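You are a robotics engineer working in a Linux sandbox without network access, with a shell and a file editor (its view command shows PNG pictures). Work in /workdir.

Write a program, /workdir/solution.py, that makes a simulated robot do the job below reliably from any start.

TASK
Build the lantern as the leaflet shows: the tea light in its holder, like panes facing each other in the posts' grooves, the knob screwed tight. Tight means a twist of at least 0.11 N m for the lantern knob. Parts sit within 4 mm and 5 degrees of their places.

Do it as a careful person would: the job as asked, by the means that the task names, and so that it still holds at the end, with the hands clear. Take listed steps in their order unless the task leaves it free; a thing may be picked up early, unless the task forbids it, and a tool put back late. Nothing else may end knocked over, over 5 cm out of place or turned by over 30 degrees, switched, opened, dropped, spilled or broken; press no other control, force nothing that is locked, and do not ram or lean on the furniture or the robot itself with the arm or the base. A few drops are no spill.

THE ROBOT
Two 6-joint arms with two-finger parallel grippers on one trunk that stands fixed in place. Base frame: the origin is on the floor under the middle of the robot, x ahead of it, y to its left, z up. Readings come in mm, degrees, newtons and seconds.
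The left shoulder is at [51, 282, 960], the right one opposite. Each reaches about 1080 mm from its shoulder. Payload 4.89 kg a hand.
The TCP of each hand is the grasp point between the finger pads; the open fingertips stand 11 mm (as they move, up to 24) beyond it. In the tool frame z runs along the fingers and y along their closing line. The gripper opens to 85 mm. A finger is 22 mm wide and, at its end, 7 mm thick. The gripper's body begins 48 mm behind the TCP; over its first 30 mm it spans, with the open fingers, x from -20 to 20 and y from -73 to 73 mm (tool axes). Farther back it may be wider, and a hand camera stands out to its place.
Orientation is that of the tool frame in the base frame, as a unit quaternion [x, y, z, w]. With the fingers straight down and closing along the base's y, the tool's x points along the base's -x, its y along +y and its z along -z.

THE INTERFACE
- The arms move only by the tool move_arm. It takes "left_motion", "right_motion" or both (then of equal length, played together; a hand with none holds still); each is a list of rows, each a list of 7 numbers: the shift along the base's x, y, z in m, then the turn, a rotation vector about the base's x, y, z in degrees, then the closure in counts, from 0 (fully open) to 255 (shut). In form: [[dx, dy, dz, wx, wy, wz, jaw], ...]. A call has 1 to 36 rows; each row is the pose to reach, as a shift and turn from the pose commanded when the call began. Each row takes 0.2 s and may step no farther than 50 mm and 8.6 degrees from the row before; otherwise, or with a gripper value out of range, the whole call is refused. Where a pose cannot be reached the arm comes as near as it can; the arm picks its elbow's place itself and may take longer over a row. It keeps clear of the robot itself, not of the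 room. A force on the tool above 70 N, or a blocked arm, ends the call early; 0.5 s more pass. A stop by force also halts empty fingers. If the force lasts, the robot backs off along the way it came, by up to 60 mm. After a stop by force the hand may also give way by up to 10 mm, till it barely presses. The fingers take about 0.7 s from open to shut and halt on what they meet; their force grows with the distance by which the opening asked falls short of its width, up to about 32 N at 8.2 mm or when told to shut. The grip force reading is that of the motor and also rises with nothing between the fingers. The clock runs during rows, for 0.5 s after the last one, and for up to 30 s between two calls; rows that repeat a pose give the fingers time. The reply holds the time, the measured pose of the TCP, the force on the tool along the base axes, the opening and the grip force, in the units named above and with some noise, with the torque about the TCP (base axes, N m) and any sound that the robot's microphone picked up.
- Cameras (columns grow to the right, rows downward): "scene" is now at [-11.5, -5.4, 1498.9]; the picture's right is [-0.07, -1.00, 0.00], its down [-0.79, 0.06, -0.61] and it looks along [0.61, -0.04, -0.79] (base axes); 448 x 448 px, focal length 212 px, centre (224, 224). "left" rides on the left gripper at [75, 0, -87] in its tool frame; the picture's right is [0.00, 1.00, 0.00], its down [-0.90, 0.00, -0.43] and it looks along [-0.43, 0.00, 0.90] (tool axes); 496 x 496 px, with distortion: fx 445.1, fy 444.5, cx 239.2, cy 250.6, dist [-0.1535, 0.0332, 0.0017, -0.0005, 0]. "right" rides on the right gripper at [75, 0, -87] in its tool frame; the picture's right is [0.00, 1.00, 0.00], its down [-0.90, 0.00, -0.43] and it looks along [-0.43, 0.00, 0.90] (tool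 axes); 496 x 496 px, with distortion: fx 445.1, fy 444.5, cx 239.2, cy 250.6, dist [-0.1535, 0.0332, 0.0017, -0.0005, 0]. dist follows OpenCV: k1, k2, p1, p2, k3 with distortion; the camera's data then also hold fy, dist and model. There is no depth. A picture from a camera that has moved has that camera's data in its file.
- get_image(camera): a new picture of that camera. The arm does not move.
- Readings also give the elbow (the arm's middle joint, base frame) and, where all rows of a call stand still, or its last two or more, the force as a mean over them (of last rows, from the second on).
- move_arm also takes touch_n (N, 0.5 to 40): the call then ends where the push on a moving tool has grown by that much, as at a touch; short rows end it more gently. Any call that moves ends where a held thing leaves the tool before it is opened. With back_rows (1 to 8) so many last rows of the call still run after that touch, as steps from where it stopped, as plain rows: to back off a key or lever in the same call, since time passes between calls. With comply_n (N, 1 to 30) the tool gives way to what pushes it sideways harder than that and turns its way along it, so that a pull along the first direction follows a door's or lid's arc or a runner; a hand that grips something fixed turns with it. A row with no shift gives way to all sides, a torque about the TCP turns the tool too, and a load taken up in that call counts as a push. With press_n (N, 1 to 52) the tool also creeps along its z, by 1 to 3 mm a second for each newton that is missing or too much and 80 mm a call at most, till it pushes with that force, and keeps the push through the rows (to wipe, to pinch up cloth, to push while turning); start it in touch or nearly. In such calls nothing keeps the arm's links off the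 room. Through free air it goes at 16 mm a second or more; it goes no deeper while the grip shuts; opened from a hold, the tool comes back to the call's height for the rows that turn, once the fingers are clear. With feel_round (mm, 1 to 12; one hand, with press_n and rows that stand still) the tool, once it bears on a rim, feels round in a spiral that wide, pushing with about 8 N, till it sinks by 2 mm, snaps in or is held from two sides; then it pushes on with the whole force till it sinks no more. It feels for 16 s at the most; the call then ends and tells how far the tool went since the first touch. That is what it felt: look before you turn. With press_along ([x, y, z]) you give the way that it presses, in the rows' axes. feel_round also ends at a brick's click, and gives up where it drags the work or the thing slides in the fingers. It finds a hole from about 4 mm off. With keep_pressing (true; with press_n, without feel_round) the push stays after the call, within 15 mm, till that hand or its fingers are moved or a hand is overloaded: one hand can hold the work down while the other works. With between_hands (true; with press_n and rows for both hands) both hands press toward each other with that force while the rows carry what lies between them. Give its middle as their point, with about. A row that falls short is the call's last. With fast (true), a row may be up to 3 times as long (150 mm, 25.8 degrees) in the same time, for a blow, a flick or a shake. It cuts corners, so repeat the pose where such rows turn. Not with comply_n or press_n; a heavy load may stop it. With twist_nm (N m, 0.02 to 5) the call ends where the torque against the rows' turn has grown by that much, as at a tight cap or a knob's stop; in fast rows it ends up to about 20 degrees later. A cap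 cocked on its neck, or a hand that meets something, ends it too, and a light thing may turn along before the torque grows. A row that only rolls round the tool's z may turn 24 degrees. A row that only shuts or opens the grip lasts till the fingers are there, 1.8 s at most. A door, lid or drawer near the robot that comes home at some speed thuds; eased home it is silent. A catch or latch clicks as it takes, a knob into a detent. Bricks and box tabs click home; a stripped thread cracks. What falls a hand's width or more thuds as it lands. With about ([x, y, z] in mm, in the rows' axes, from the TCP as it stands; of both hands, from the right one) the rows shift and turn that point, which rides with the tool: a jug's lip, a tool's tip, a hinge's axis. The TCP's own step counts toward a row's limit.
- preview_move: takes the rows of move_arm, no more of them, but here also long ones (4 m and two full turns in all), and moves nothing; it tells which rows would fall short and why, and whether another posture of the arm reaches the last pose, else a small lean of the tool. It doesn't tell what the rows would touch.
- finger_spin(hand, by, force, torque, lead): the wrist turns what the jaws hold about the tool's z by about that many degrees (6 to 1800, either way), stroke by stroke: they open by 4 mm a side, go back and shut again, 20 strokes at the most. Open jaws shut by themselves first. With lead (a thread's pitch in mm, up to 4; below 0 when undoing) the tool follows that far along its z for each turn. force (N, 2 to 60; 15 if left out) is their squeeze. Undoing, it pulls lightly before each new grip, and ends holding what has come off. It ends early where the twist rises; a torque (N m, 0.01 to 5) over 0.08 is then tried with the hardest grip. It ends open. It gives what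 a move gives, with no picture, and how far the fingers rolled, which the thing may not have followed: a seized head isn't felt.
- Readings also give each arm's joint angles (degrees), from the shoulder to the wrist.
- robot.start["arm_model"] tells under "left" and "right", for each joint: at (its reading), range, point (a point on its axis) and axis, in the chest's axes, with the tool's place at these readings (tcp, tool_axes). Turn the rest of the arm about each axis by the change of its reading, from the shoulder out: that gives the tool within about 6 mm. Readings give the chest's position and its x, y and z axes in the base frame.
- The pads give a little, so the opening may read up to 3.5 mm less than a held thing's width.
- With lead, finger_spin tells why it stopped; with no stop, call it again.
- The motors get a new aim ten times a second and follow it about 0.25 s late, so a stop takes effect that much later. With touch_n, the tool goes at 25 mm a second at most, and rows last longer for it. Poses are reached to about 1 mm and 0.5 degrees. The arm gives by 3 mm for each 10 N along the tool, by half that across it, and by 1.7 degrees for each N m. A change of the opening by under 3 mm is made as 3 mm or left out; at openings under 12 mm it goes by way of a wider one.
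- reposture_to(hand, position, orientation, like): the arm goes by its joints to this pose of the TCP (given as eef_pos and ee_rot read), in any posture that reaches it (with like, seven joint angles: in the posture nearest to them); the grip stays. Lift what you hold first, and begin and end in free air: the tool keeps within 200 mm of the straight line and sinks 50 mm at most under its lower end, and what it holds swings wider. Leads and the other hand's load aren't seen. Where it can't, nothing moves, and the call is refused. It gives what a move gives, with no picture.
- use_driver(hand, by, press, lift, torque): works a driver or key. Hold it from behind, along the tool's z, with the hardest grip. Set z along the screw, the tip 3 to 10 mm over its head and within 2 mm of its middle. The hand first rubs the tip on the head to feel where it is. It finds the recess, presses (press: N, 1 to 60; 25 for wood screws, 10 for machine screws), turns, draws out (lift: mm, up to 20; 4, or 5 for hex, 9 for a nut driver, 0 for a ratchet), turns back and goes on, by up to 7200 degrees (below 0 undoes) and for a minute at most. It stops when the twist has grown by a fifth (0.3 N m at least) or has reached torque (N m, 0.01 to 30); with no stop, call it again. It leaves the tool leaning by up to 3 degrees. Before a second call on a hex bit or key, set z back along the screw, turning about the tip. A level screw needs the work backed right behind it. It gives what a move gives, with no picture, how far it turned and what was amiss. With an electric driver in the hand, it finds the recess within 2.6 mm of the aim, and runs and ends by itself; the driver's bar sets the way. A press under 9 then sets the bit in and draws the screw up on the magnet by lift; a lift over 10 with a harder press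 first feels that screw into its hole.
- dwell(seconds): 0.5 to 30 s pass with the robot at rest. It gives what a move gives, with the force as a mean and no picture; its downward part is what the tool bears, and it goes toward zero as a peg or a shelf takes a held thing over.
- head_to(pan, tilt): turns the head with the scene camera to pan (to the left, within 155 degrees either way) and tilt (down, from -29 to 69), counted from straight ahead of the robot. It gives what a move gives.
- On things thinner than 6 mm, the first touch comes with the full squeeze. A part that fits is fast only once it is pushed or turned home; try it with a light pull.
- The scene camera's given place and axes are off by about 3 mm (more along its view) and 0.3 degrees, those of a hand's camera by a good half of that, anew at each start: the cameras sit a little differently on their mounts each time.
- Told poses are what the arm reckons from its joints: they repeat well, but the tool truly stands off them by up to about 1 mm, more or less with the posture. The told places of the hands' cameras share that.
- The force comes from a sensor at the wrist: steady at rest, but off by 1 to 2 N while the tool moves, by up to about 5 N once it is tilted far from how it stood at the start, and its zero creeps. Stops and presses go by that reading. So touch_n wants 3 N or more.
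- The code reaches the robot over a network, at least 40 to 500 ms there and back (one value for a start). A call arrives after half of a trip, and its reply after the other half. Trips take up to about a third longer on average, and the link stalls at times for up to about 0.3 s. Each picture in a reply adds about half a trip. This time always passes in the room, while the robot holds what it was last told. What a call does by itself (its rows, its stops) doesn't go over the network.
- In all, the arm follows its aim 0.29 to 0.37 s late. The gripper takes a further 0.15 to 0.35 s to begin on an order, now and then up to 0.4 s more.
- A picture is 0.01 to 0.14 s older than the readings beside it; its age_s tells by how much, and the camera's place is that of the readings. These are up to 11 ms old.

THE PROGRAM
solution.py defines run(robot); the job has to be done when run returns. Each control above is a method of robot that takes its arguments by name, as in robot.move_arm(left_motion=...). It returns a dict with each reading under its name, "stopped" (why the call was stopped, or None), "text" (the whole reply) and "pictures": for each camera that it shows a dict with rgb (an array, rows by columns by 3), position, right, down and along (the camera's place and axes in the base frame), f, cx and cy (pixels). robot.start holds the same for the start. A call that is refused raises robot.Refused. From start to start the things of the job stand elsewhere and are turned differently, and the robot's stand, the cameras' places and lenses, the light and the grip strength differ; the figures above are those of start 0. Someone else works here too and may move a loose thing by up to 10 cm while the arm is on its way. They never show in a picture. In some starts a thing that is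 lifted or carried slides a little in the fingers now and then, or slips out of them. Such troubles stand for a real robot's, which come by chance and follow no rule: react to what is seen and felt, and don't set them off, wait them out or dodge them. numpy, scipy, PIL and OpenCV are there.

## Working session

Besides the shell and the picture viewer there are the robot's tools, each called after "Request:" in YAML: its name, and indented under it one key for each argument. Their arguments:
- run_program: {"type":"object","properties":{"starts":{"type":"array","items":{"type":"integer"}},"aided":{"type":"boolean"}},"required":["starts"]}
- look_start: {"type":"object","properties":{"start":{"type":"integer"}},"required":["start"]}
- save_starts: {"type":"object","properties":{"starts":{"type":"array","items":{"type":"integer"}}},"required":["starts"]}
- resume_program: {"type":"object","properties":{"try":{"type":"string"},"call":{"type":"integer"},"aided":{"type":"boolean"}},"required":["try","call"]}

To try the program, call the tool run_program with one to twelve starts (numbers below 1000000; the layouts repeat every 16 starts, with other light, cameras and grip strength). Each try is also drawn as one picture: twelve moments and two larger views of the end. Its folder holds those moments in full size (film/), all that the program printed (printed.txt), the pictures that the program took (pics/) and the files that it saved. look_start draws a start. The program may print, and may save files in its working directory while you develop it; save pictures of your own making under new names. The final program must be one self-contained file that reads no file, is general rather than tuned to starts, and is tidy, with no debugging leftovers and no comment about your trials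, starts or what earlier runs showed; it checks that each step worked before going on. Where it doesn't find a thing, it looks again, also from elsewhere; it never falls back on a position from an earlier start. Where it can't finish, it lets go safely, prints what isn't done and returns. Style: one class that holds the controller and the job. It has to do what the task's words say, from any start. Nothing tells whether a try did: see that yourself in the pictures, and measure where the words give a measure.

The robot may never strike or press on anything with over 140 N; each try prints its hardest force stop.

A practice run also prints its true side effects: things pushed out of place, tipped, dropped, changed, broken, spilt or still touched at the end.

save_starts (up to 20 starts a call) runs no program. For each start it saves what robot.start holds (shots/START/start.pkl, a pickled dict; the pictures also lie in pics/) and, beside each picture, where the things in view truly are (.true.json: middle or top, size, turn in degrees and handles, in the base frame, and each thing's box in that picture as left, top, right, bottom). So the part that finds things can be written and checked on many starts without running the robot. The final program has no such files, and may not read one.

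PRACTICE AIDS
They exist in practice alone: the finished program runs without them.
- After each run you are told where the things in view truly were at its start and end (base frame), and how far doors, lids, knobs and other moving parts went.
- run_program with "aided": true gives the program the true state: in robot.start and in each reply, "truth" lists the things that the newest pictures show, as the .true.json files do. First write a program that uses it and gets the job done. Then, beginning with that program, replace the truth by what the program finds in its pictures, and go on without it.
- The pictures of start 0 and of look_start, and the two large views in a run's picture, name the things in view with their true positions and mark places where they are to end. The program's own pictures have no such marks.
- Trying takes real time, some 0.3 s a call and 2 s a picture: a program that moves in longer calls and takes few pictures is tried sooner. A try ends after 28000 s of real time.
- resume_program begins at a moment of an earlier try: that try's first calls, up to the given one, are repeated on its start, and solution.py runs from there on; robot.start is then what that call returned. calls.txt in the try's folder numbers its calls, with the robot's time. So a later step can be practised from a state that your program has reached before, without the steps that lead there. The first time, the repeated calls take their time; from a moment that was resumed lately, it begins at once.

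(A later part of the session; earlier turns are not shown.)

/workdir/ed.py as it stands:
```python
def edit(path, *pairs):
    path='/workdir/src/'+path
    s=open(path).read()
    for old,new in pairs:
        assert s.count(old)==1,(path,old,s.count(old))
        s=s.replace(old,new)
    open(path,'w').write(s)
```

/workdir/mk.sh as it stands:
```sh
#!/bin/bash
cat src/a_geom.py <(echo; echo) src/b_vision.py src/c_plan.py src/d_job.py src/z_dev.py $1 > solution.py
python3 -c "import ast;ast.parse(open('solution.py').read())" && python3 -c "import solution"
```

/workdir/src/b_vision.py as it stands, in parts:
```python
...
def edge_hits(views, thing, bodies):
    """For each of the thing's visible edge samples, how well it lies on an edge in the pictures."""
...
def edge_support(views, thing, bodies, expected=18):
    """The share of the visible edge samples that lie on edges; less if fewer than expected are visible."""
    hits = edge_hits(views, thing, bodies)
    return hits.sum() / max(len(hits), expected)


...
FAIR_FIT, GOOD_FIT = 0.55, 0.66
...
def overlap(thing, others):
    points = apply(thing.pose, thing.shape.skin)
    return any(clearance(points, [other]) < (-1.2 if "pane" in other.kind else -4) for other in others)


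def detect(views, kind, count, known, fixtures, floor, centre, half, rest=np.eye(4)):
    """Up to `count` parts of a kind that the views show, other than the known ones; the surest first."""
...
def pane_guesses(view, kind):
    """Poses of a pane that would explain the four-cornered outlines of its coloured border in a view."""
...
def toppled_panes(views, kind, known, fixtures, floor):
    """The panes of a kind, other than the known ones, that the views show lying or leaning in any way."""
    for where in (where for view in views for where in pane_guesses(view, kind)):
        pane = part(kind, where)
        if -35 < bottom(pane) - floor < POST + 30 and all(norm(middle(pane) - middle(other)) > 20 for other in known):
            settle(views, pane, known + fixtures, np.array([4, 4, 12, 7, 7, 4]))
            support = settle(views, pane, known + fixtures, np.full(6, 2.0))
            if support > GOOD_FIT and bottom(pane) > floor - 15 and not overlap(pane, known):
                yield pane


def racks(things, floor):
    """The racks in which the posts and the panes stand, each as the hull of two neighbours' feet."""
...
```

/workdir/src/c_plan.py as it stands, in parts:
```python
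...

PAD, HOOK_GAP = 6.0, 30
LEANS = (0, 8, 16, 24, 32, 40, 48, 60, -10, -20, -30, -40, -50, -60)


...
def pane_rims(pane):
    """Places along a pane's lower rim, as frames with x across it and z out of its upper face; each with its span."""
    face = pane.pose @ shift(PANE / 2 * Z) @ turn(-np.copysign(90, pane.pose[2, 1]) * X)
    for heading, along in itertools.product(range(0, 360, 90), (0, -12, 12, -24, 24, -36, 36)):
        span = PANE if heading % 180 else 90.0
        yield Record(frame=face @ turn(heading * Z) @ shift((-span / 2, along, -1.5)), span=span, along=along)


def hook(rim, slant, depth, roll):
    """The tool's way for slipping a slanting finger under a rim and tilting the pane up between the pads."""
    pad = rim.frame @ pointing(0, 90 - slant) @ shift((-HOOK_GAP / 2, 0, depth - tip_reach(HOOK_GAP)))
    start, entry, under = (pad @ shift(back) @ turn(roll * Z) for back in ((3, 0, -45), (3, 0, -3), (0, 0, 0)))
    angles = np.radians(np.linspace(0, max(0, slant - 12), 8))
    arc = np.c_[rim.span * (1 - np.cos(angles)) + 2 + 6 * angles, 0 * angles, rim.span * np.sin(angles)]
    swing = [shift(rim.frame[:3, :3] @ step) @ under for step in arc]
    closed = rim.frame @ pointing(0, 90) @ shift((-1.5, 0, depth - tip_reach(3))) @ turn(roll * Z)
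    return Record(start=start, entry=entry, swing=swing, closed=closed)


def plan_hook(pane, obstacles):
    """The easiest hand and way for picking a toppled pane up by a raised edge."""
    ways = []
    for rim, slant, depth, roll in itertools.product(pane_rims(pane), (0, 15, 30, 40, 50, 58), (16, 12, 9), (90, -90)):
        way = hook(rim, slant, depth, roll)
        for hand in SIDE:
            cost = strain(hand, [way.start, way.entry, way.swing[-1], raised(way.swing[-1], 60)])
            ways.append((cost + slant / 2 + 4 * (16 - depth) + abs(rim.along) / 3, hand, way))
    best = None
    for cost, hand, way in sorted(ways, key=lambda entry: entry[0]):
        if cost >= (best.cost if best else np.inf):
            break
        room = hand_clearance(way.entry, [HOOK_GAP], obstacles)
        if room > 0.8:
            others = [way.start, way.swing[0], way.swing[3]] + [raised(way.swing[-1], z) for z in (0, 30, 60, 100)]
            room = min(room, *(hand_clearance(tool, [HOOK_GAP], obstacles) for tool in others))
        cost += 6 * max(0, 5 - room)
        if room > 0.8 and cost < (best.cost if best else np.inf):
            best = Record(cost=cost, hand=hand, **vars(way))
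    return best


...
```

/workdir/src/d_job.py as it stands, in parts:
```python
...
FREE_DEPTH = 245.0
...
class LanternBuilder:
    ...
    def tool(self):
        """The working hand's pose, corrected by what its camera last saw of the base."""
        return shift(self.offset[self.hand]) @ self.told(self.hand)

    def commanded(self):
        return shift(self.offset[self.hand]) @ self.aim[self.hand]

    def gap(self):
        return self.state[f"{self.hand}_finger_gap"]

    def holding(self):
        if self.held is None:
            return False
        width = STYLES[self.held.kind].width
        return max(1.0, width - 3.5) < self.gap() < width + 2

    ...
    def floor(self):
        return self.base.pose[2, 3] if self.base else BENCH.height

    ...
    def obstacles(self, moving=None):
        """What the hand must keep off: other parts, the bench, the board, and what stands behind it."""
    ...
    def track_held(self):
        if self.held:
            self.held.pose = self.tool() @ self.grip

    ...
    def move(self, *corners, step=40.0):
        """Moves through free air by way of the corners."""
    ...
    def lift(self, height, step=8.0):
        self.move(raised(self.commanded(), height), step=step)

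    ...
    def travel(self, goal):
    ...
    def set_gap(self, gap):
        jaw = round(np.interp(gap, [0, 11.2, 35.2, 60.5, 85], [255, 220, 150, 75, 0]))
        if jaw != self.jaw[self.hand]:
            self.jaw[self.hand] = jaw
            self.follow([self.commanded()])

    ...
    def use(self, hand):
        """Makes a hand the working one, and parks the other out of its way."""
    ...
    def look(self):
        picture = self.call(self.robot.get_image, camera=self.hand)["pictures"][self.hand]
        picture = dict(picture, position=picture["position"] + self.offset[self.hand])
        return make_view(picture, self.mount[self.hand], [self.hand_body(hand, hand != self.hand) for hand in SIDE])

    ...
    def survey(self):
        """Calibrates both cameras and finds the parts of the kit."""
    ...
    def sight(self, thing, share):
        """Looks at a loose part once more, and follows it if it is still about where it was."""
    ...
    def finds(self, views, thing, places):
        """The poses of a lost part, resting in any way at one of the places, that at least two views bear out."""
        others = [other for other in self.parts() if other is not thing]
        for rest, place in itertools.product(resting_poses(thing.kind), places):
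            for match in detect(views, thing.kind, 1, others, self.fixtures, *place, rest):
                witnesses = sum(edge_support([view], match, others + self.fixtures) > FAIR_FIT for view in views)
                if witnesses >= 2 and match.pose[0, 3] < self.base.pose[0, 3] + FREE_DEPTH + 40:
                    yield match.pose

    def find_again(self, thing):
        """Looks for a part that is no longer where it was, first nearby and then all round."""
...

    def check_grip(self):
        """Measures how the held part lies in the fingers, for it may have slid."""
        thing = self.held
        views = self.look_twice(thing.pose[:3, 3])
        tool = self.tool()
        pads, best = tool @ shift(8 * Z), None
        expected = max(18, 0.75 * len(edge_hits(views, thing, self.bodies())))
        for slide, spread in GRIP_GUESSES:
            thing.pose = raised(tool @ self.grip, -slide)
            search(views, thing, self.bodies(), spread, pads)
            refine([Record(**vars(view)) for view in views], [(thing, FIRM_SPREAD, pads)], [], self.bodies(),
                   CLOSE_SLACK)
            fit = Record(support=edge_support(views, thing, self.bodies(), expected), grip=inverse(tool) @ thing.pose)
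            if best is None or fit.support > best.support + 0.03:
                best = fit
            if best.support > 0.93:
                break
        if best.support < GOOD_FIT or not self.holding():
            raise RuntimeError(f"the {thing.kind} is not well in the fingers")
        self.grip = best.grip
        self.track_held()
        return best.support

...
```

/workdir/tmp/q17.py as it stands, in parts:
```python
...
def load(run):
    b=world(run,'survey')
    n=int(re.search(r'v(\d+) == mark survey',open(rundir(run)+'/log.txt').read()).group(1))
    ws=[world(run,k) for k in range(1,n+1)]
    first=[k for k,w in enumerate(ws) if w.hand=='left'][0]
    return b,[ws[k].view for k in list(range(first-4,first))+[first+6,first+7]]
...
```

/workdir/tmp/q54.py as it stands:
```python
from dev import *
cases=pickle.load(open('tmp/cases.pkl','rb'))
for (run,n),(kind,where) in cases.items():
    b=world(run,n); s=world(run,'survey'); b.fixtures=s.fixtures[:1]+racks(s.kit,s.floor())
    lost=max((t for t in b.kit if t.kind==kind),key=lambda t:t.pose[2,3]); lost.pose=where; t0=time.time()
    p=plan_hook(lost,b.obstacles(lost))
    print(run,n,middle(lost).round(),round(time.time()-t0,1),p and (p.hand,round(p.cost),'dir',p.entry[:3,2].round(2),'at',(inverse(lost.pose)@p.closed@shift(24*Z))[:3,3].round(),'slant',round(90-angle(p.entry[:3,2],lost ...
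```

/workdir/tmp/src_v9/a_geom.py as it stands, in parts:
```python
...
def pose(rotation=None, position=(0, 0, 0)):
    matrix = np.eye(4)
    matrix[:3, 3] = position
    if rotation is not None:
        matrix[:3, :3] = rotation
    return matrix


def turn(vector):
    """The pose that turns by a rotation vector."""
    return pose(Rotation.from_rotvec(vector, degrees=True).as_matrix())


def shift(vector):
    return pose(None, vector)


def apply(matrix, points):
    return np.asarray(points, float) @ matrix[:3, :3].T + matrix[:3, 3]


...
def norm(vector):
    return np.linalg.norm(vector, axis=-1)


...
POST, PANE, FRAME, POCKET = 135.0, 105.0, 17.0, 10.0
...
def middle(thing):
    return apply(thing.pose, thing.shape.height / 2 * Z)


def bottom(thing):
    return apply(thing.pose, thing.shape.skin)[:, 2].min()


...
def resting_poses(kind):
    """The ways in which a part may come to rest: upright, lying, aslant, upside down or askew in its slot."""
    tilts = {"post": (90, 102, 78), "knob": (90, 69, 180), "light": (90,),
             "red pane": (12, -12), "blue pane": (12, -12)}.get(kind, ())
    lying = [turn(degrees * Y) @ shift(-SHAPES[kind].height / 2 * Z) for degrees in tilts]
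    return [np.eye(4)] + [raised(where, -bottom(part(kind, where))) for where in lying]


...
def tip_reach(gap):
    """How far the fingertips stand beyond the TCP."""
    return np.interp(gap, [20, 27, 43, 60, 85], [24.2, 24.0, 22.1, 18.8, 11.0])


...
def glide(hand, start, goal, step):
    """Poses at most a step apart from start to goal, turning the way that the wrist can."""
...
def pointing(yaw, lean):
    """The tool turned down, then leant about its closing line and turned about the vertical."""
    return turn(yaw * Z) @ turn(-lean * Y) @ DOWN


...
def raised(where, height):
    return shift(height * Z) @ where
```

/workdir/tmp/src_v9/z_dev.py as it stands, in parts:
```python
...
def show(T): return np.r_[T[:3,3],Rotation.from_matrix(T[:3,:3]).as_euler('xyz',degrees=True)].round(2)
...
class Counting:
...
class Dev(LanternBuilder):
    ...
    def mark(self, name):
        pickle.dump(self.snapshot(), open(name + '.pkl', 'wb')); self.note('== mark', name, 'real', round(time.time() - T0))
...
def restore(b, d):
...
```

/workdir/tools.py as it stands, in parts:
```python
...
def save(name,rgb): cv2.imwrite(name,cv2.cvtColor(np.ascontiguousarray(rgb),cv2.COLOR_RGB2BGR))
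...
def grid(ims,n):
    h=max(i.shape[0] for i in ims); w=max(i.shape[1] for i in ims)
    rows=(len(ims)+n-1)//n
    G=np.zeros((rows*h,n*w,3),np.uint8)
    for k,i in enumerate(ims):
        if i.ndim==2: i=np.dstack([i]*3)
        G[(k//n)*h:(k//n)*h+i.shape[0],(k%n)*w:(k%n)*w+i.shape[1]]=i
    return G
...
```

```bash
cd /workdir && python3 - <<'PY'
from ed import edit
edit('c_plan.py',
('''(0, 15, 30, 40, 50, 58), (16, 12, 9), (90, -90)):''','''SLANTS, (16, 12, 9, 6.5), (90, -90)):'''),
('''PAD, HOOK_GAP = 6.0, 30
''','''PAD, HOOK_GAP = 6.0, 30
SLANTS = (0, 15, 30, 40, 50, 58)
'''))
edit('d_job.py',
('''            for match in detect(views, thing.kind, 1, others, self.fixtures, *place, rest):
                witnesses = sum(edge_support([view], match, others + self.fixtures) > FAIR_FIT for view in views)
                if witnesses >= 2 and match.pose[0, 3] < self.base.pose[0, 3] + FREE_DEPTH + 40:
                    yield match.pose
''','''            matches += detect(views, thing.kind, 1, others, self.fixtures, *place, rest)
        for match in matches:
            witnesses = sum(edge_support([view], match, others + self.fixtures) > FAIR_FIT for view in views)
            if witnesses >= 2 and middle(match)[0] < self.base.pose[0, 3] + FREE_DEPTH + 40:
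                yield match.pose
'''),
('''        for rest, place in itertools.product(resting_poses(thing.kind), places):
''','''        matches = list(toppled_panes(views, thing.kind, others, self.fixtures, self.floor()))
        for rest, place in itertools.product(resting_poses(thing.kind), places):
'''),
('''    def check_grip(self):
''','''    def hook_up(self, pane):
        """Slips a finger under a toppled pane, tilts it up, grips it by its faces and lifts it."""
        plan, planned = plan_hook(pane, self.obstacles(pane)), pane.pose
        if plan is None:
            raise RuntimeError(f"no finger gets under the {pane.kind}")
        self.use(plan.hand)
        self.set_gap(HOOK_GAP)
        self.travel(plan.start)
        self.sight(pane, 0.4)
        change = pane.pose @ inverse(planned)
        self.move(change @ plan.start)
        self.follow(glide(self.hand, self.commanded(), change @ plan.entry, 2.0), touch_n=4)
        short = self.tool() @ inverse(change @ plan.entry)
        if norm(apply(short, plan.entry[:3, 3]) - plan.entry[:3, 3]) > 4:
            raise RuntimeError(f"the fingers met something on their way to the {pane.kind}")
        if self.follow([change @ tool for tool in plan.swing], touch_n=8):
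            raise RuntimeError(f"the {pane.kind} would not tilt")
        self.set_gap(0)
        self.held, self.grip = pane, inverse(plan.closed) @ planned
        self.lift(100)
        if not self.holding():
            raise RuntimeError(f"the fingers missed the {pane.kind}")

    def check_grip(self):
'''))
edit('b_vision.py',
('''    for where in (where for view in views for where in pane_guesses(view, kind)):
''','''    for where in (where for view in views if "pane" in kind for where in pane_guesses(view, kind)):
'''),
('''            if support > GOOD_FIT and bottom(pane) > floor - 15 and not overlap(pane, known):
''','''            in_sight = len(edge_hits(views, pane, known + fixtures)) > 200
            if support > 0.72 and in_sight and bottom(pane) > floor - 15 and not overlap(pane, known):
'''))
PY
cat > e19.py <<'PY'
def resumed(robot):
    """The state of the recorded try whose readings match those handed over."""
    import glob, json
    run, n = json.load(open('/workdir/tmp/resume.json'))
    d = pickle.load(open(f'/workdir/runs/{run}/v{n:03d}.pkl', 'rb'))
    b = restore(Dev(Counting(robot)), d)
    s = restore(Dev(Counting(robot)), f'/workdir/runs/{run}/survey.pkl')
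    b.fixtures = s.fixtures[:1] + racks(s.kit, s.floor()); b.n = 200
    return b, max((t for t in b.kit if 'pane' in t.kind), key=lambda t: t.pose[2, 3])
def run(robot):
    b, pane = resumed(robot)
    b.find_again(pane)
    def tell(tag): print(tag, b.robot.count, b.gap(), b.state[b.hand + '_eef_pos'], b.state[b.hand + '_ft_force'], b.state.get('stopped'))
    follow = b.follow
    def f(path, **o):
        r = follow(path, **o)
        if o: tell('touchy'); b.look()
        return r
    b.follow = f
    try: b.hook_up(pane)
    except RuntimeError as e: print('FAILED', e)
    tell('end'); b.look(); b.mark('hooked'); print(show(pane.pose))
PY
./mk.sh e19.py; cat > rs.sh <<'SH'
#!/bin/bash
echo "[\"$1\", $2]" > /workdir/tmp/resume.json
python3 -c "
import pickle; print('call', pickle.load(open('/workdir/runs/$1/v%03d.pkl' % $2,'rb'))['count'])"
SH
chmod +x rs.sh; ./rs.sh 029_start16 111; sed -n 300,304p runs/029_start16/calls.txt; ./r.sh tmp/q54.py
```

```text
call 304
300 557.8 s move_arm
301 559.4 s move_arm
302 563.2 s move_arm
303 565.2 s move_arm
304 565.3 s get_image
029_start16 89 [908. 201. 796.] 0.7 ('left', 14, 'dir', array([ 0.21,  0.55, -0.81]), 'at', array([-0.,  0., 89.]), 'slant', -15, 'room', np.float64(15.9))
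029_start16 104 [611. -21. 770.] 3.7 None
029_start16 111 [704. 146. 790.] 1.7 ('right', 44, 'dir', array([-0.27,  0.59, -0.76]), 'at', array([33.,  0., 52.]), 'slant', -50, 'room', np.float64(4.9))
029_start17 91 [ 838. -100.  798.] 0.8 ('right', 20, 'dir', array([ 0.  ,  0.26, -0.96]), 'at', array([ 0., -0., 89.]), 'slant', -40, 'room', np.float64(6.7))
029_start17 105 [837. -99. 798.] 0.8 ('right', 19, 'dir', array([ 0.01,  0.44, -0.9 ]), 'at', array([ 0.,  0., 89.]), 'slant', -30, 'room', np.float64(4.4))
029_start18 101 [939. 101. 775.] 1.2 None
029_start18 108 [939. 101. 775.] 1.2 None
029_start20 89 [680.  75. 807.] 1.2 ('right', 17, 'dir', array([ 0.63, -0.33, -0.7 ]), 'at', array([-29.,  -0.,  52.]), 'slant', -30, 'room', np.float64(7.3))
029_start20 98 [748. 179. 872.] 0.6 ('left', 3, 'dir', array([ 0.08, -0.05, -1.  ]), 'at', array([ 0., -0., 89.]), 'slant', 0, 'room', 20.0)
029_start20 105 [717.  98. 802.] 1.3 ('right', 27, 'dir', array([ 0.59, -0.43, -0.69]), 'at', array([-29.,   0.,  52.]), 'slant', -50, 'room', np.float64(6.1))
029_start20 110 [703. 257. 787.] 3.1 ('left', 65, 'dir', array([ 0.01,  0.64, -0.77]), 'at', array([36., -0., 77.]), 'slant', -50, 'room', np.float64(4.9))
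029_start25 89 [740. 122. 830.] 0.9 ('right', 14, 'dir', array([ 0.59, -0.  , -0.81]), 'at', array([36., -0., 89.]), 'slant', 0, 'room', np.float64(7.5))
029_start25 102 [831. 284. 776.] 1.7 ('left', 106, 'dir', array([-0.24, -0.53, -0.81]), 'at', array([-39.,  -0.,  77.]), 'slant', -58, 'room', np.float64(2.0))
```

Request:
resume_program:
  try: "029_start16"
  call: 304

```text
start 16: the program ran to its end; ended at 612 s after 17 calls; force stops 0; side effects: none; picture: runs/041_start16/film.png
truly, at the start (base frame, mm): tea light holder middle [766.0, 12.0, 776.0], turned -65.0 degrees; battery tea light middle [745.0, -235.0, 790.0], turned -90.0 degrees; lantern post middle [655.0, 55.0, 836.0], turned 0.0 degrees; lantern post middle [655.0, 110.0, 836.0], turned -90.0 degrees; lantern post middle [655.0, 165.0, 836.0], turned -180.0 degrees; lantern post middle [655.0, 220.0, 836.0], turned -90.0 degrees; berry pane middle [766.0, 235.0, 821.0], turned -90.0 degrees; blue flower pane middle [766.0, 100.0, 821.0], turned -90.0 degrees; berry pane middle [826.0, 100.0, 821.0], turned -90.0 degrees; blue flower pane middle [826.0, 235.0, 821.0], turned -90.0 degrees; lantern top frame middle [657.0, -355.0, 777.0], turned -90.0 degrees; lantern roof middle [906.0, -303.0, 802.0], turned -30.0 degrees; lantern knob middle [851.0, -164.0, 783.0], turned -115.0 degrees; lantern base middle [730.0, -100.0, 783.0], turned -90.0 degrees; lantern work board middle [735.0, -100.0, 775.0], turned -90.0 degrees
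truly, at the end (base frame, mm): battery tea light middle [730.0, -100.0, 817.0], turned -90.0 degrees; lantern post middle [680.0, -150.0, 842.0], turned 0.0 degrees; lantern post middle [780.0, -50.0, 842.0], turned -180.0 degrees; lantern post middle [780.0, -150.0, 842.0], turned 90.0 degrees; lantern post middle [680.0, -50.0, 842.0], turned -90.0 degrees; berry pane middle [705.0, 187.0, 791.0], turned -68.0 degrees; blue flower pane middle [889.0, -89.0, 770.0], turned -28.0 degrees; berry pane middle [611.0, -21.0, 770.0], turned 157.0 degrees; blue flower pane middle [826.0, 235.0, 821.0], turned -90.0 degrees; lantern roof middle [907.0, -303.0, 802.0], turned -30.0 degrees; lantern work board middle [735.0, -100.0, 775.0], turned -90.0 degrees; lantern base middle [730.0, -100.0, 783.0], turned -90.0 degrees; lantern leaflet middle [1050.0, 24.0, 893.0], turned -91.0 degrees; paint cup middle [1020.0, 300.0, 790.0], turned -90.0 degrees
truly, parts that move: drying box door turns from 0 (shut) to 110 (open) degrees: 0 at the start, 0 to 0 on the way, 0 at the end
touchy 315 30.4 [720.3, 105.6, 806.6] [0.0, 2.3, 2.2] None
touchy 317 30.4 [711.8, 132.3, 862.2] [0.2, 1.6, 1.4] None
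FAILED the fingers missed the red pane
end 320 0.0 [711.5, 132.1, 961.6] [-0.3, 2.2, 1.9] None
[745.64 185.62 917.19  86.89 -48.46 -66.68]
```

```bash
cd /workdir && cat runs/041_start16/log.txt; cat > mv.py <<'PY'
import sys,glob,pickle,numpy as np
from tools import *
r=sorted(glob.glob(f'/workdir/runs/{sys.argv[1]}*'))[-1]; ims=[]
for f in sorted(glob.glob(r+'/v*.pkl'))[int(sys.argv[2]) if len(sys.argv)>2 else 0:][:12]:
    d=pickle.load(open(f,'rb')); im=np.ascontiguousarray(d['picture']['rgb'][::-1,::-1]); im=cv2.resize(im,(400,400),interpolation=cv2.INTER_AREA)
    cv2.putText(im,f[-8:-4]+d['hand'][0],(150,20),0,.6,(255,0,0),2); ims.append(im)
save('/workdir/tmp/mv.png',grid(ims,4))
PY
python3 mv.py 041
```

```text
[569] c308 v202 FOUND red pane [752.82 165.56 787.7   87.28   0.59 -68.49] moved [  -0.47   28.99 -150.87]
[597] c313 v203 sight red pane 0.89 [-0.1   0.9   1.23  0.99  0.64 -0.56]
[612] c321 v206 == mark hooked real 852
```

View /workdir/tmp/mv.png

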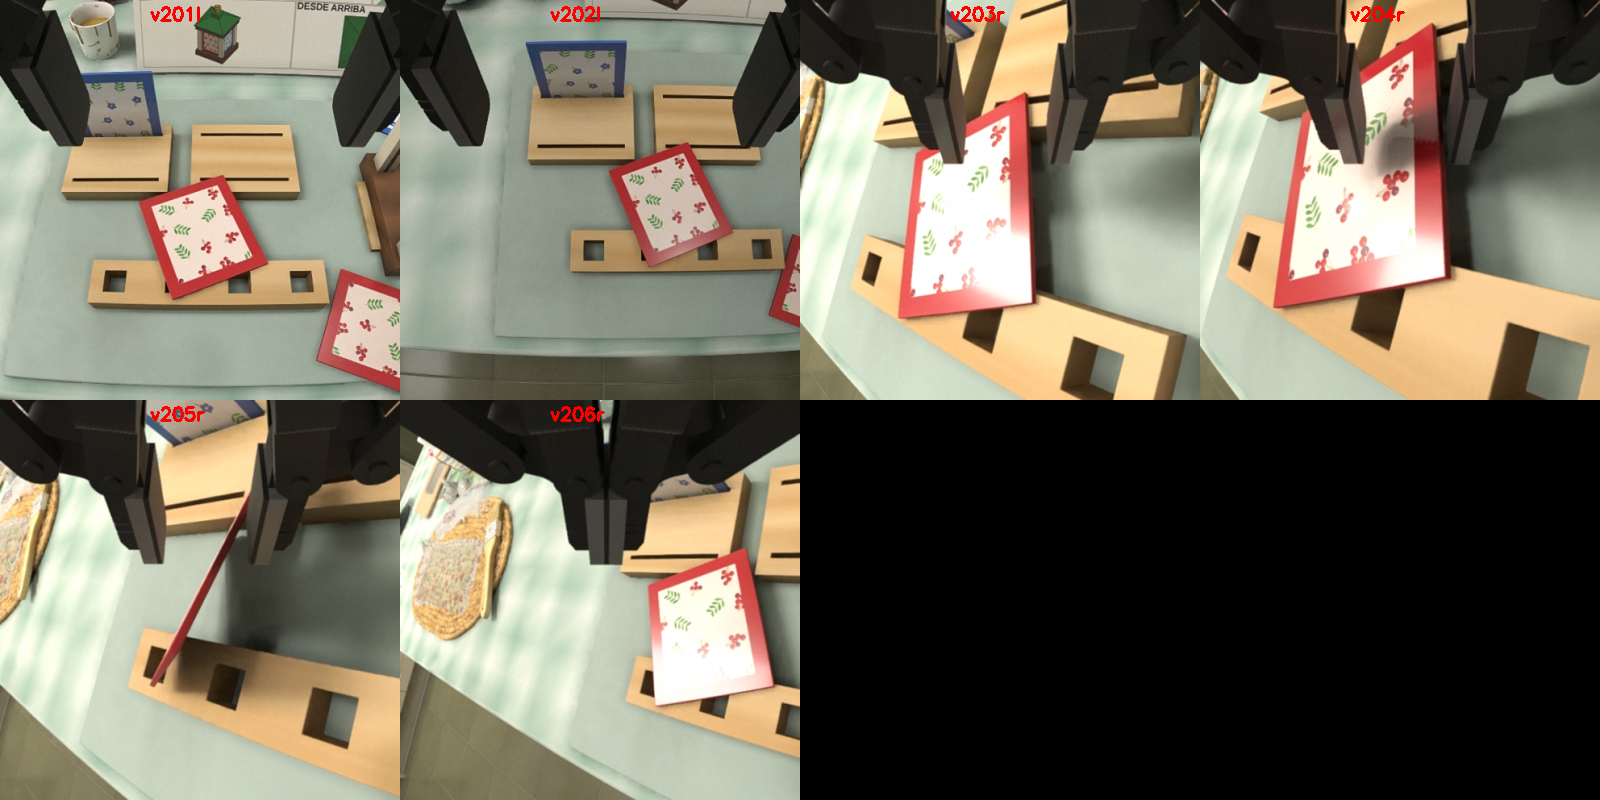

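```bash
cd /workdir && python3 - <<'PY'
s=open('e19.py').read()
s=s[:s.index('def run')]
open('e19h.py','w').write(s)
open('e20.py','w').write(s+'''def run(robot):
    b, pane = resumed(robot)
    pane.pose = shift((752.82, 165.56, 787.7)) @ pose(Rotation.from_euler('xyz', (87.28, 0.59, -68.49), degrees=True).as_matrix())
    def tell(tag):
        b.look(); print(tag, b.robot.count, b.gap(), b.state[b.hand + '_gripper_force'], b.state[b.hand + '_eef_pos'], b.state[b.hand + '_ft_force'], b.state.get('stopped'), [t for t in b.state.get('truth', []) if 'berry' in t['name'] and t['centre'][1] > 50][:1])
    plan = plan_hook(pane, b.obstacles(pane))
    b.use(plan.hand); b.set_gap(HOOK_GAP); b.travel(plan.start)
    b.follow(glide(b.hand, b.commanded(), plan.entry, 2.0), touch_n=4); tell('entry')
    for k in (0, 2, 4, 6):
        b.follow(plan.swing[k:k + 2], touch_n=8); tell('swing')
    for gap in (20, 12, 0):
        b.set_gap(gap); tell('close')
    b.lift(10); tell('lift')
''')
PY
./mk.sh e20.py
```

```text
(no output)
```

Request:
resume_program:
  try: "029_start16"
  call: 304
  aided: true

```text
start 16: the program ran to its end; ended at 597 s after 22 calls; force stops 0; side effects: none; picture: runs/042_start16/film.png
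truly, at the start (base frame, mm): tea light holder middle [766.0, 12.0, 776.0], turned -65.0 degrees; battery tea light middle [745.0, -235.0, 790.0], turned -90.0 degrees; lantern post middle [655.0, 55.0, 836.0], turned 0.0 degrees; lantern post middle [655.0, 110.0, 836.0], turned -90.0 degrees; lantern post middle [655.0, 165.0, 836.0], turned -180.0 degrees; lantern post middle [655.0, 220.0, 836.0], turned -90.0 degrees; berry pane middle [766.0, 235.0, 821.0], turned -90.0 degrees; blue flower pane middle [766.0, 100.0, 821.0], turned -90.0 degrees; berry pane middle [826.0, 100.0, 821.0], turned -90.0 degrees; blue flower pane middle [826.0, 235.0, 821.0], turned -90.0 degrees; lantern top frame middle [657.0, -355.0, 777.0], turned -90.0 degrees; lantern roof middle [906.0, -303.0, 802.0], turned -30.0 degrees; lantern knob middle [851.0, -164.0, 783.0], turned -115.0 degrees; lantern base middle [730.0, -100.0, 783.0], turned -90.0 degrees; lantern work board middle [735.0, -100.0, 775.0], turned -90.0 degrees
truly, at the end (base frame, mm): tea light holder middle [730.0, -100.0, 800.0], turned -124.0 degrees; battery tea light middle [730.0, -100.0, 817.0], turned -90.0 degrees; lantern post middle [680.0, -150.0, 842.0], turned 0.0 degrees; lantern post middle [780.0, -50.0, 842.0], turned -180.0 degrees; lantern post middle [780.0, -150.0, 842.0], turned 90.0 degrees; lantern post middle [680.0, -50.0, 842.0], turned -90.0 degrees; berry pane middle [697.0, 173.0, 791.0], turned -84.0 degrees; blue flower pane middle [889.0, -89.0, 770.0], turned -28.0 degrees; berry pane middle [611.0, -21.0, 770.0], turned 157.0 degrees; blue flower pane middle [826.0, 235.0, 821.0], turned -90.0 degrees; lantern work board middle [735.0, -100.0, 775.0], turned -90.0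 degrees; lantern base middle [730.0, -100.0, 783.0], turned -90.0 degrees; lantern leaflet middle [1050.0, 24.0, 893.0], turned -91.0 degrees; paint cup middle [1020.0, 300.0, 790.0], turned -90.0 degrees; glue bowl middle [1020.0, 415.0, 780.0], turned -90.0 degrees
entry 310 30.4 0.0 [721.1, 104.4, 806.3] [-0.1, 2.3, 2.5] None [{'name': 'berry pane', 'centre': [704.0, 145.0, 791.0], 'size': [90.0, 3.0, 105.0], 'yaw': -68.0, 'tilt': 88, 'foot_top_z': [787.0, 796.0]}]
swing 312 30.4 0.3 [719.2, 111.6, 814.7] [0.1, 1.9, 1.5] None [{'name': 'berry pane', 'centre': [703.0, 149.0, 794.0], 'size': [90.0, 3.0, 105.0], 'yaw': -68.0, 'tilt': 82, 'foot_top_z': [782.0, 807.0]}]
swing 314 30.4 0.0 [718.4, 115.1, 831.3] [-0.3, 2.2, 1.5] None [{'name': 'berry pane', 'centre': [705.0, 156.0, 800.0], 'size': [90.0, 3.0, 105.0], 'yaw': -71.0, 'tilt': 73, 'foot_top_z': [770.0, 830.0]}]
swing 316 30.4 0.1 [716.2, 123.0, 846.8] [0.0, 2.1, 1.7] None [{'name': 'berry pane', 'centre': [704.0, 163.0, 807.0], 'size': [90.0, 3.0, 105.0], 'yaw': -71.0, 'tilt': 71, 'foot_top_z': [769.0, 846.0]}]
swing 318 30.4 0.1 [712.7, 132.2, 861.5] [-0.3, 1.9, 1.6] None [{'name': 'berry pane', 'centre': [697.0, 173.0, 791.0], 'size': [90.0, 3.0, 105.0], 'yaw': -84.0, 'tilt': 87, 'foot_top_z': [787.0, 796.0]}]
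close 320 20.3 0.0 [712.8, 132.0, 861.6] [-0.2, 1.8, 1.6] None [{'name': 'berry pane', 'centre': [697.0, 173.0, 791.0], 'size': [90.0, 3.0, 105.0], 'yaw': -84.0, 'tilt': 87, 'foot_top_z': [787.0, 796.0]}]
close 322 12.5 0.1 [712.8, 132.0, 861.6] [-0.3, 2.1, 1.9] None [{'name': 'berry pane', 'centre': [697.0, 173.0, 791.0], 'size': [90.0, 3.0, 105.0], 'yaw': -84.0, 'tilt': 87, 'foot_top_z': [787.0, 796.0]}]
close 324 0.0 30.2 [712.8, 132.0, 861.6] [-0.3, 1.7, 1.3] None [{'name': 'berry pane', 'centre': [697.0, 173.0, 791.0], 'size': [90.0, 3.0, 105.0], 'yaw': -84.0, 'tilt': 87, 'foot_top_z': [787.0, 796.0]}]
lift 326 0.0 29.9 [712.6, 132.0, 871.3] [-0.4, 2.4, 2.0] None [{'name': 'berry pane', 'centre': [697.0, 173.0, 791.0], 'size': [90.0, 3.0, 105.0], 'yaw': -84.0, 'tilt': 87, 'foot_top_z': [787.0, 796.0]}]
```

```bash
cd /workdir && python3 - <<'PY'
from ed import edit
edit('c_plan.py',
('''def hook(rim, slant, depth, roll):
    """The tool's way for slipping a slanting finger under a rim and tilting the pane up between the pads."""
    pad = rim.frame @ pointing(0, 90 - slant) @ shift((-HOOK_GAP / 2, 0, depth - tip_reach(HOOK_GAP)))
    start, entry, under = (pad @ shift(back) @ turn(roll * Z) for back in ((3, 0, -45), (3, 0, -3), (0, 0, 0)))
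    angles = np.radians(np.linspace(0, max(0, slant - 12), 8))
    arc = np.c_[rim.span * (1 - np.cos(angles)) + 2 + 6 * angles, 0 * angles, rim.span * np.sin(angles)]
    swing = [shift(rim.frame[:3, :3] @ step) @ under for step in arc]
    closed = rim.frame @ pointing(0, 90) @ shift((-1.5, 0, depth - tip_reach(3))) @ turn(roll * Z)
    return Record(start=start, entry=entry, swing=swing, closed=closed)
''','''def hook(rim, slant, depth, roll):
    """The tool's poses for slipping a slanting finger under a rim, and the grasp that shutting the fingers gives."""
    pad = rim @ pointing(0, 90 - slant) @ shift((-HOOK_GAP / 2, 0, depth - tip_reach(HOOK_GAP)))
    start, entry, under = (pad @ shift(back) @ turn(roll * Z) for back in ((3, 0, -45), (3, 0, -3), (-1, 0, 1)))
    shut = rim @ pointing(0, 90) @ shift((-1.5, 0, depth - tip_reach(3))) @ turn(roll * Z)
    return Record(start=start, entry=entry, under=under, shut=shut)
'''),
('''    """Places along a pane's lower rim, as frames with x across it and z out of its upper face; each with its span."""
''','''    """Places on a pane's lower rim, as frames with x inward and z up from its face, each with its way off the middle."""
'''),
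('''        span = PANE if heading % 180 else 90.0
        yield Record(frame=face @ turn(heading * Z) @ shift((-span / 2, along, -1.5)), span=span, along=along)
''','''        yield face @ turn(heading * Z) @ shift((-PANE / 2 if heading % 180 else -45, along, -1.5)), abs(along)
'''),
('''    for rim, slant, depth, roll in itertools.product(pane_rims(pane), SLANTS, (16, 12, 9, 6.5), (90, -90)):
''','''    for (rim, off), slant, depth, roll in itertools.product(pane_rims(pane), SLANTS, (16, 12, 9, 6.5), (90, -90)):
'''),
('''way.swing[-1], raised(way.swing[-1], 60)])''','''raised(way.under, 80)])'''),
('''abs(rim.along) / 3''','''off / 3'''),
('''[way.start, way.swing[0], way.swing[3]] + [raised(way.swing[-1], z) for z in (0, 30, 60, 100)]''','''[way.start] + [raised(way.under, height) for height in (0, 20, 40, 70, 100)]'''))
edit('d_job.py',
('''        if self.follow([change @ tool for tool in plan.swing], touch_n=8):
            raise RuntimeError(f"the {pane.kind} would not tilt")
''','''        self.move(change @ plan.under, step=2.0)
'''),('plan.closed','plan.shut'))
s=open('e20.py').read()
s=s[:s.index('    for k in (0, 2, 4, 6)')]+'''    b.move(plan.under, step=2.0); tell('under')
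    b.set_gap(0); tell('close')
    for k in range(4): b.lift(20, 5.0); tell('lift')
    b.held, b.grip = pane, inverse(plan.shut) @ pane.pose; b.track_held(); print(middle(pane)); b.mark('hooked')
'''
open('e20.py','w').write(s)
PY
./mk.sh e20.py
```

```text
(no output)
```

Request:
resume_program:
  try: "029_start16"
  call: 304
  aided: true

```text
start 16: the program ran to its end; ended at 596 s after 18 calls; force stops 0; side effects: lantern pane0 is still touched; picture: runs/043_start16/film.png
truly, at the start (base frame, mm): tea light holder middle [766.0, 12.0, 776.0], turned -65.0 degrees; battery tea light middle [745.0, -235.0, 790.0], turned -90.0 degrees; lantern post middle [655.0, 55.0, 836.0], turned 0.0 degrees; lantern post middle [655.0, 110.0, 836.0], turned -90.0 degrees; lantern post middle [655.0, 165.0, 836.0], turned -180.0 degrees; lantern post middle [655.0, 220.0, 836.0], turned -90.0 degrees; berry pane middle [766.0, 235.0, 821.0], turned -90.0 degrees; blue flower pane middle [766.0, 100.0, 821.0], turned -90.0 degrees; berry pane middle [826.0, 100.0, 821.0], turned -90.0 degrees; blue flower pane middle [826.0, 235.0, 821.0], turned -90.0 degrees; lantern top frame middle [657.0, -355.0, 777.0], turned -90.0 degrees; lantern roof middle [906.0, -303.0, 802.0], turned -30.0 degrees; lantern knob middle [851.0, -164.0, 783.0], turned -115.0 degrees; lantern base middle [730.0, -100.0, 783.0], turned -90.0 degrees; lantern work board middle [735.0, -100.0, 775.0], turned -90.0 degrees
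truly, at the end (base frame, mm): tea light holder middle [730.0, -100.0, 800.0], turned -124.0 degrees; battery tea light middle [730.0, -100.0, 817.0], turned -90.0 degrees; lantern post middle [680.0, -150.0, 842.0], turned 0.0 degrees; lantern post middle [780.0, -50.0, 842.0], turned -180.0 degrees; lantern post middle [780.0, -150.0, 842.0], turned 90.0 degrees; lantern post middle [680.0, -50.0, 842.0], turned -90.0 degrees; berry pane middle [705.0, 142.0, 844.0], turned -67.0 degrees; blue flower pane middle [889.0, -89.0, 770.0], turned -28.0 degrees; berry pane middle [611.0, -21.0, 770.0], turned 157.0 degrees; blue flower pane middle [826.0, 235.0, 821.0], turned -90.0 degrees; lantern roof middle [907.0, -303.0, 802.0], turned -30.0 degrees; lantern work board middle [735.0, -100.0, 775.0], turned -90.0 degrees; lantern base middle [730.0, -100.0, 783.0], turned -90.0 degrees; lantern leaflet middle [1050.0, 24.0, 893.0], turned -91.0 degrees; paint cup middle [1020.0, 300.0, 790.0], turned -90.0 degrees
entry 310 30.4 0.1 [710.3, 100.2, 806.7] [-0.3, 2.3, 2.6] None [{'name': 'berry pane', 'centre': [704.0, 145.0, 791.0], 'size': [90.0, 3.0, 105.0], 'yaw': -68.0, 'tilt': 88, 'foot_top_z': [787.0, 796.0]}]
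under 312 30.4 0.0 [708.4, 105.1, 807.1] [-0.1, 1.9, 1.9] None [{'name': 'berry pane', 'centre': [704.0, 145.0, 791.0], 'size': [90.0, 3.0, 105.0], 'yaw': -69.0, 'tilt': 88, 'foot_top_z': [787.0, 796.0]}]
close 314 15.1 41.7 [708.5, 105.4, 810.5] [-0.6, 1.7, 9.5] None [{'name': 'berry pane', 'centre': [703.0, 153.0, 795.0], 'size': [90.0, 3.0, 105.0], 'yaw': -70.0, 'tilt': 88, 'foot_top_z': [788.0, 801.0]}]
lift 316 10.4 41.6 [708.5, 106.0, 829.3] [0.0, 3.2, 7.2] None [{'name': 'berry pane', 'centre': [702.0, 153.0, 805.0], 'size': [90.0, 3.0, 105.0], 'yaw': -69.0, 'tilt': 88, 'foot_top_z': [788.0, 822.0]}]
lift 318 6.4 40.4 [708.1, 105.9, 848.7] [-0.4, 3.4, 6.2] None [{'name': 'berry pane', 'centre': [703.0, 150.0, 816.0], 'size': [90.0, 3.0, 105.0], 'yaw': -68.0, 'tilt': 88, 'foot_top_z': [789.0, 843.0]}]
lift 320 3.2 36.5 [707.9, 105.2, 866.7] [-0.5, 2.8, 2.6] None [{'name': 'berry pane', 'centre': [705.0, 142.0, 825.0], 'size': [90.0, 3.0, 105.0], 'yaw': -67.0, 'tilt': 88, 'foot_top_z': [788.0, 861.0]}]
lift 322 2.9 36.4 [708.1, 105.4, 886.9] [-0.1, 1.9, 1.8] None [{'name': 'berry pane', 'centre': [705.0, 142.0, 844.0], 'size': [90.0, 3.0, 105.0], 'yaw': -67.0, 'tilt': 88, 'foot_top_z': [808.0, 881.0]}]
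[703.85 143.58 843.26]
```

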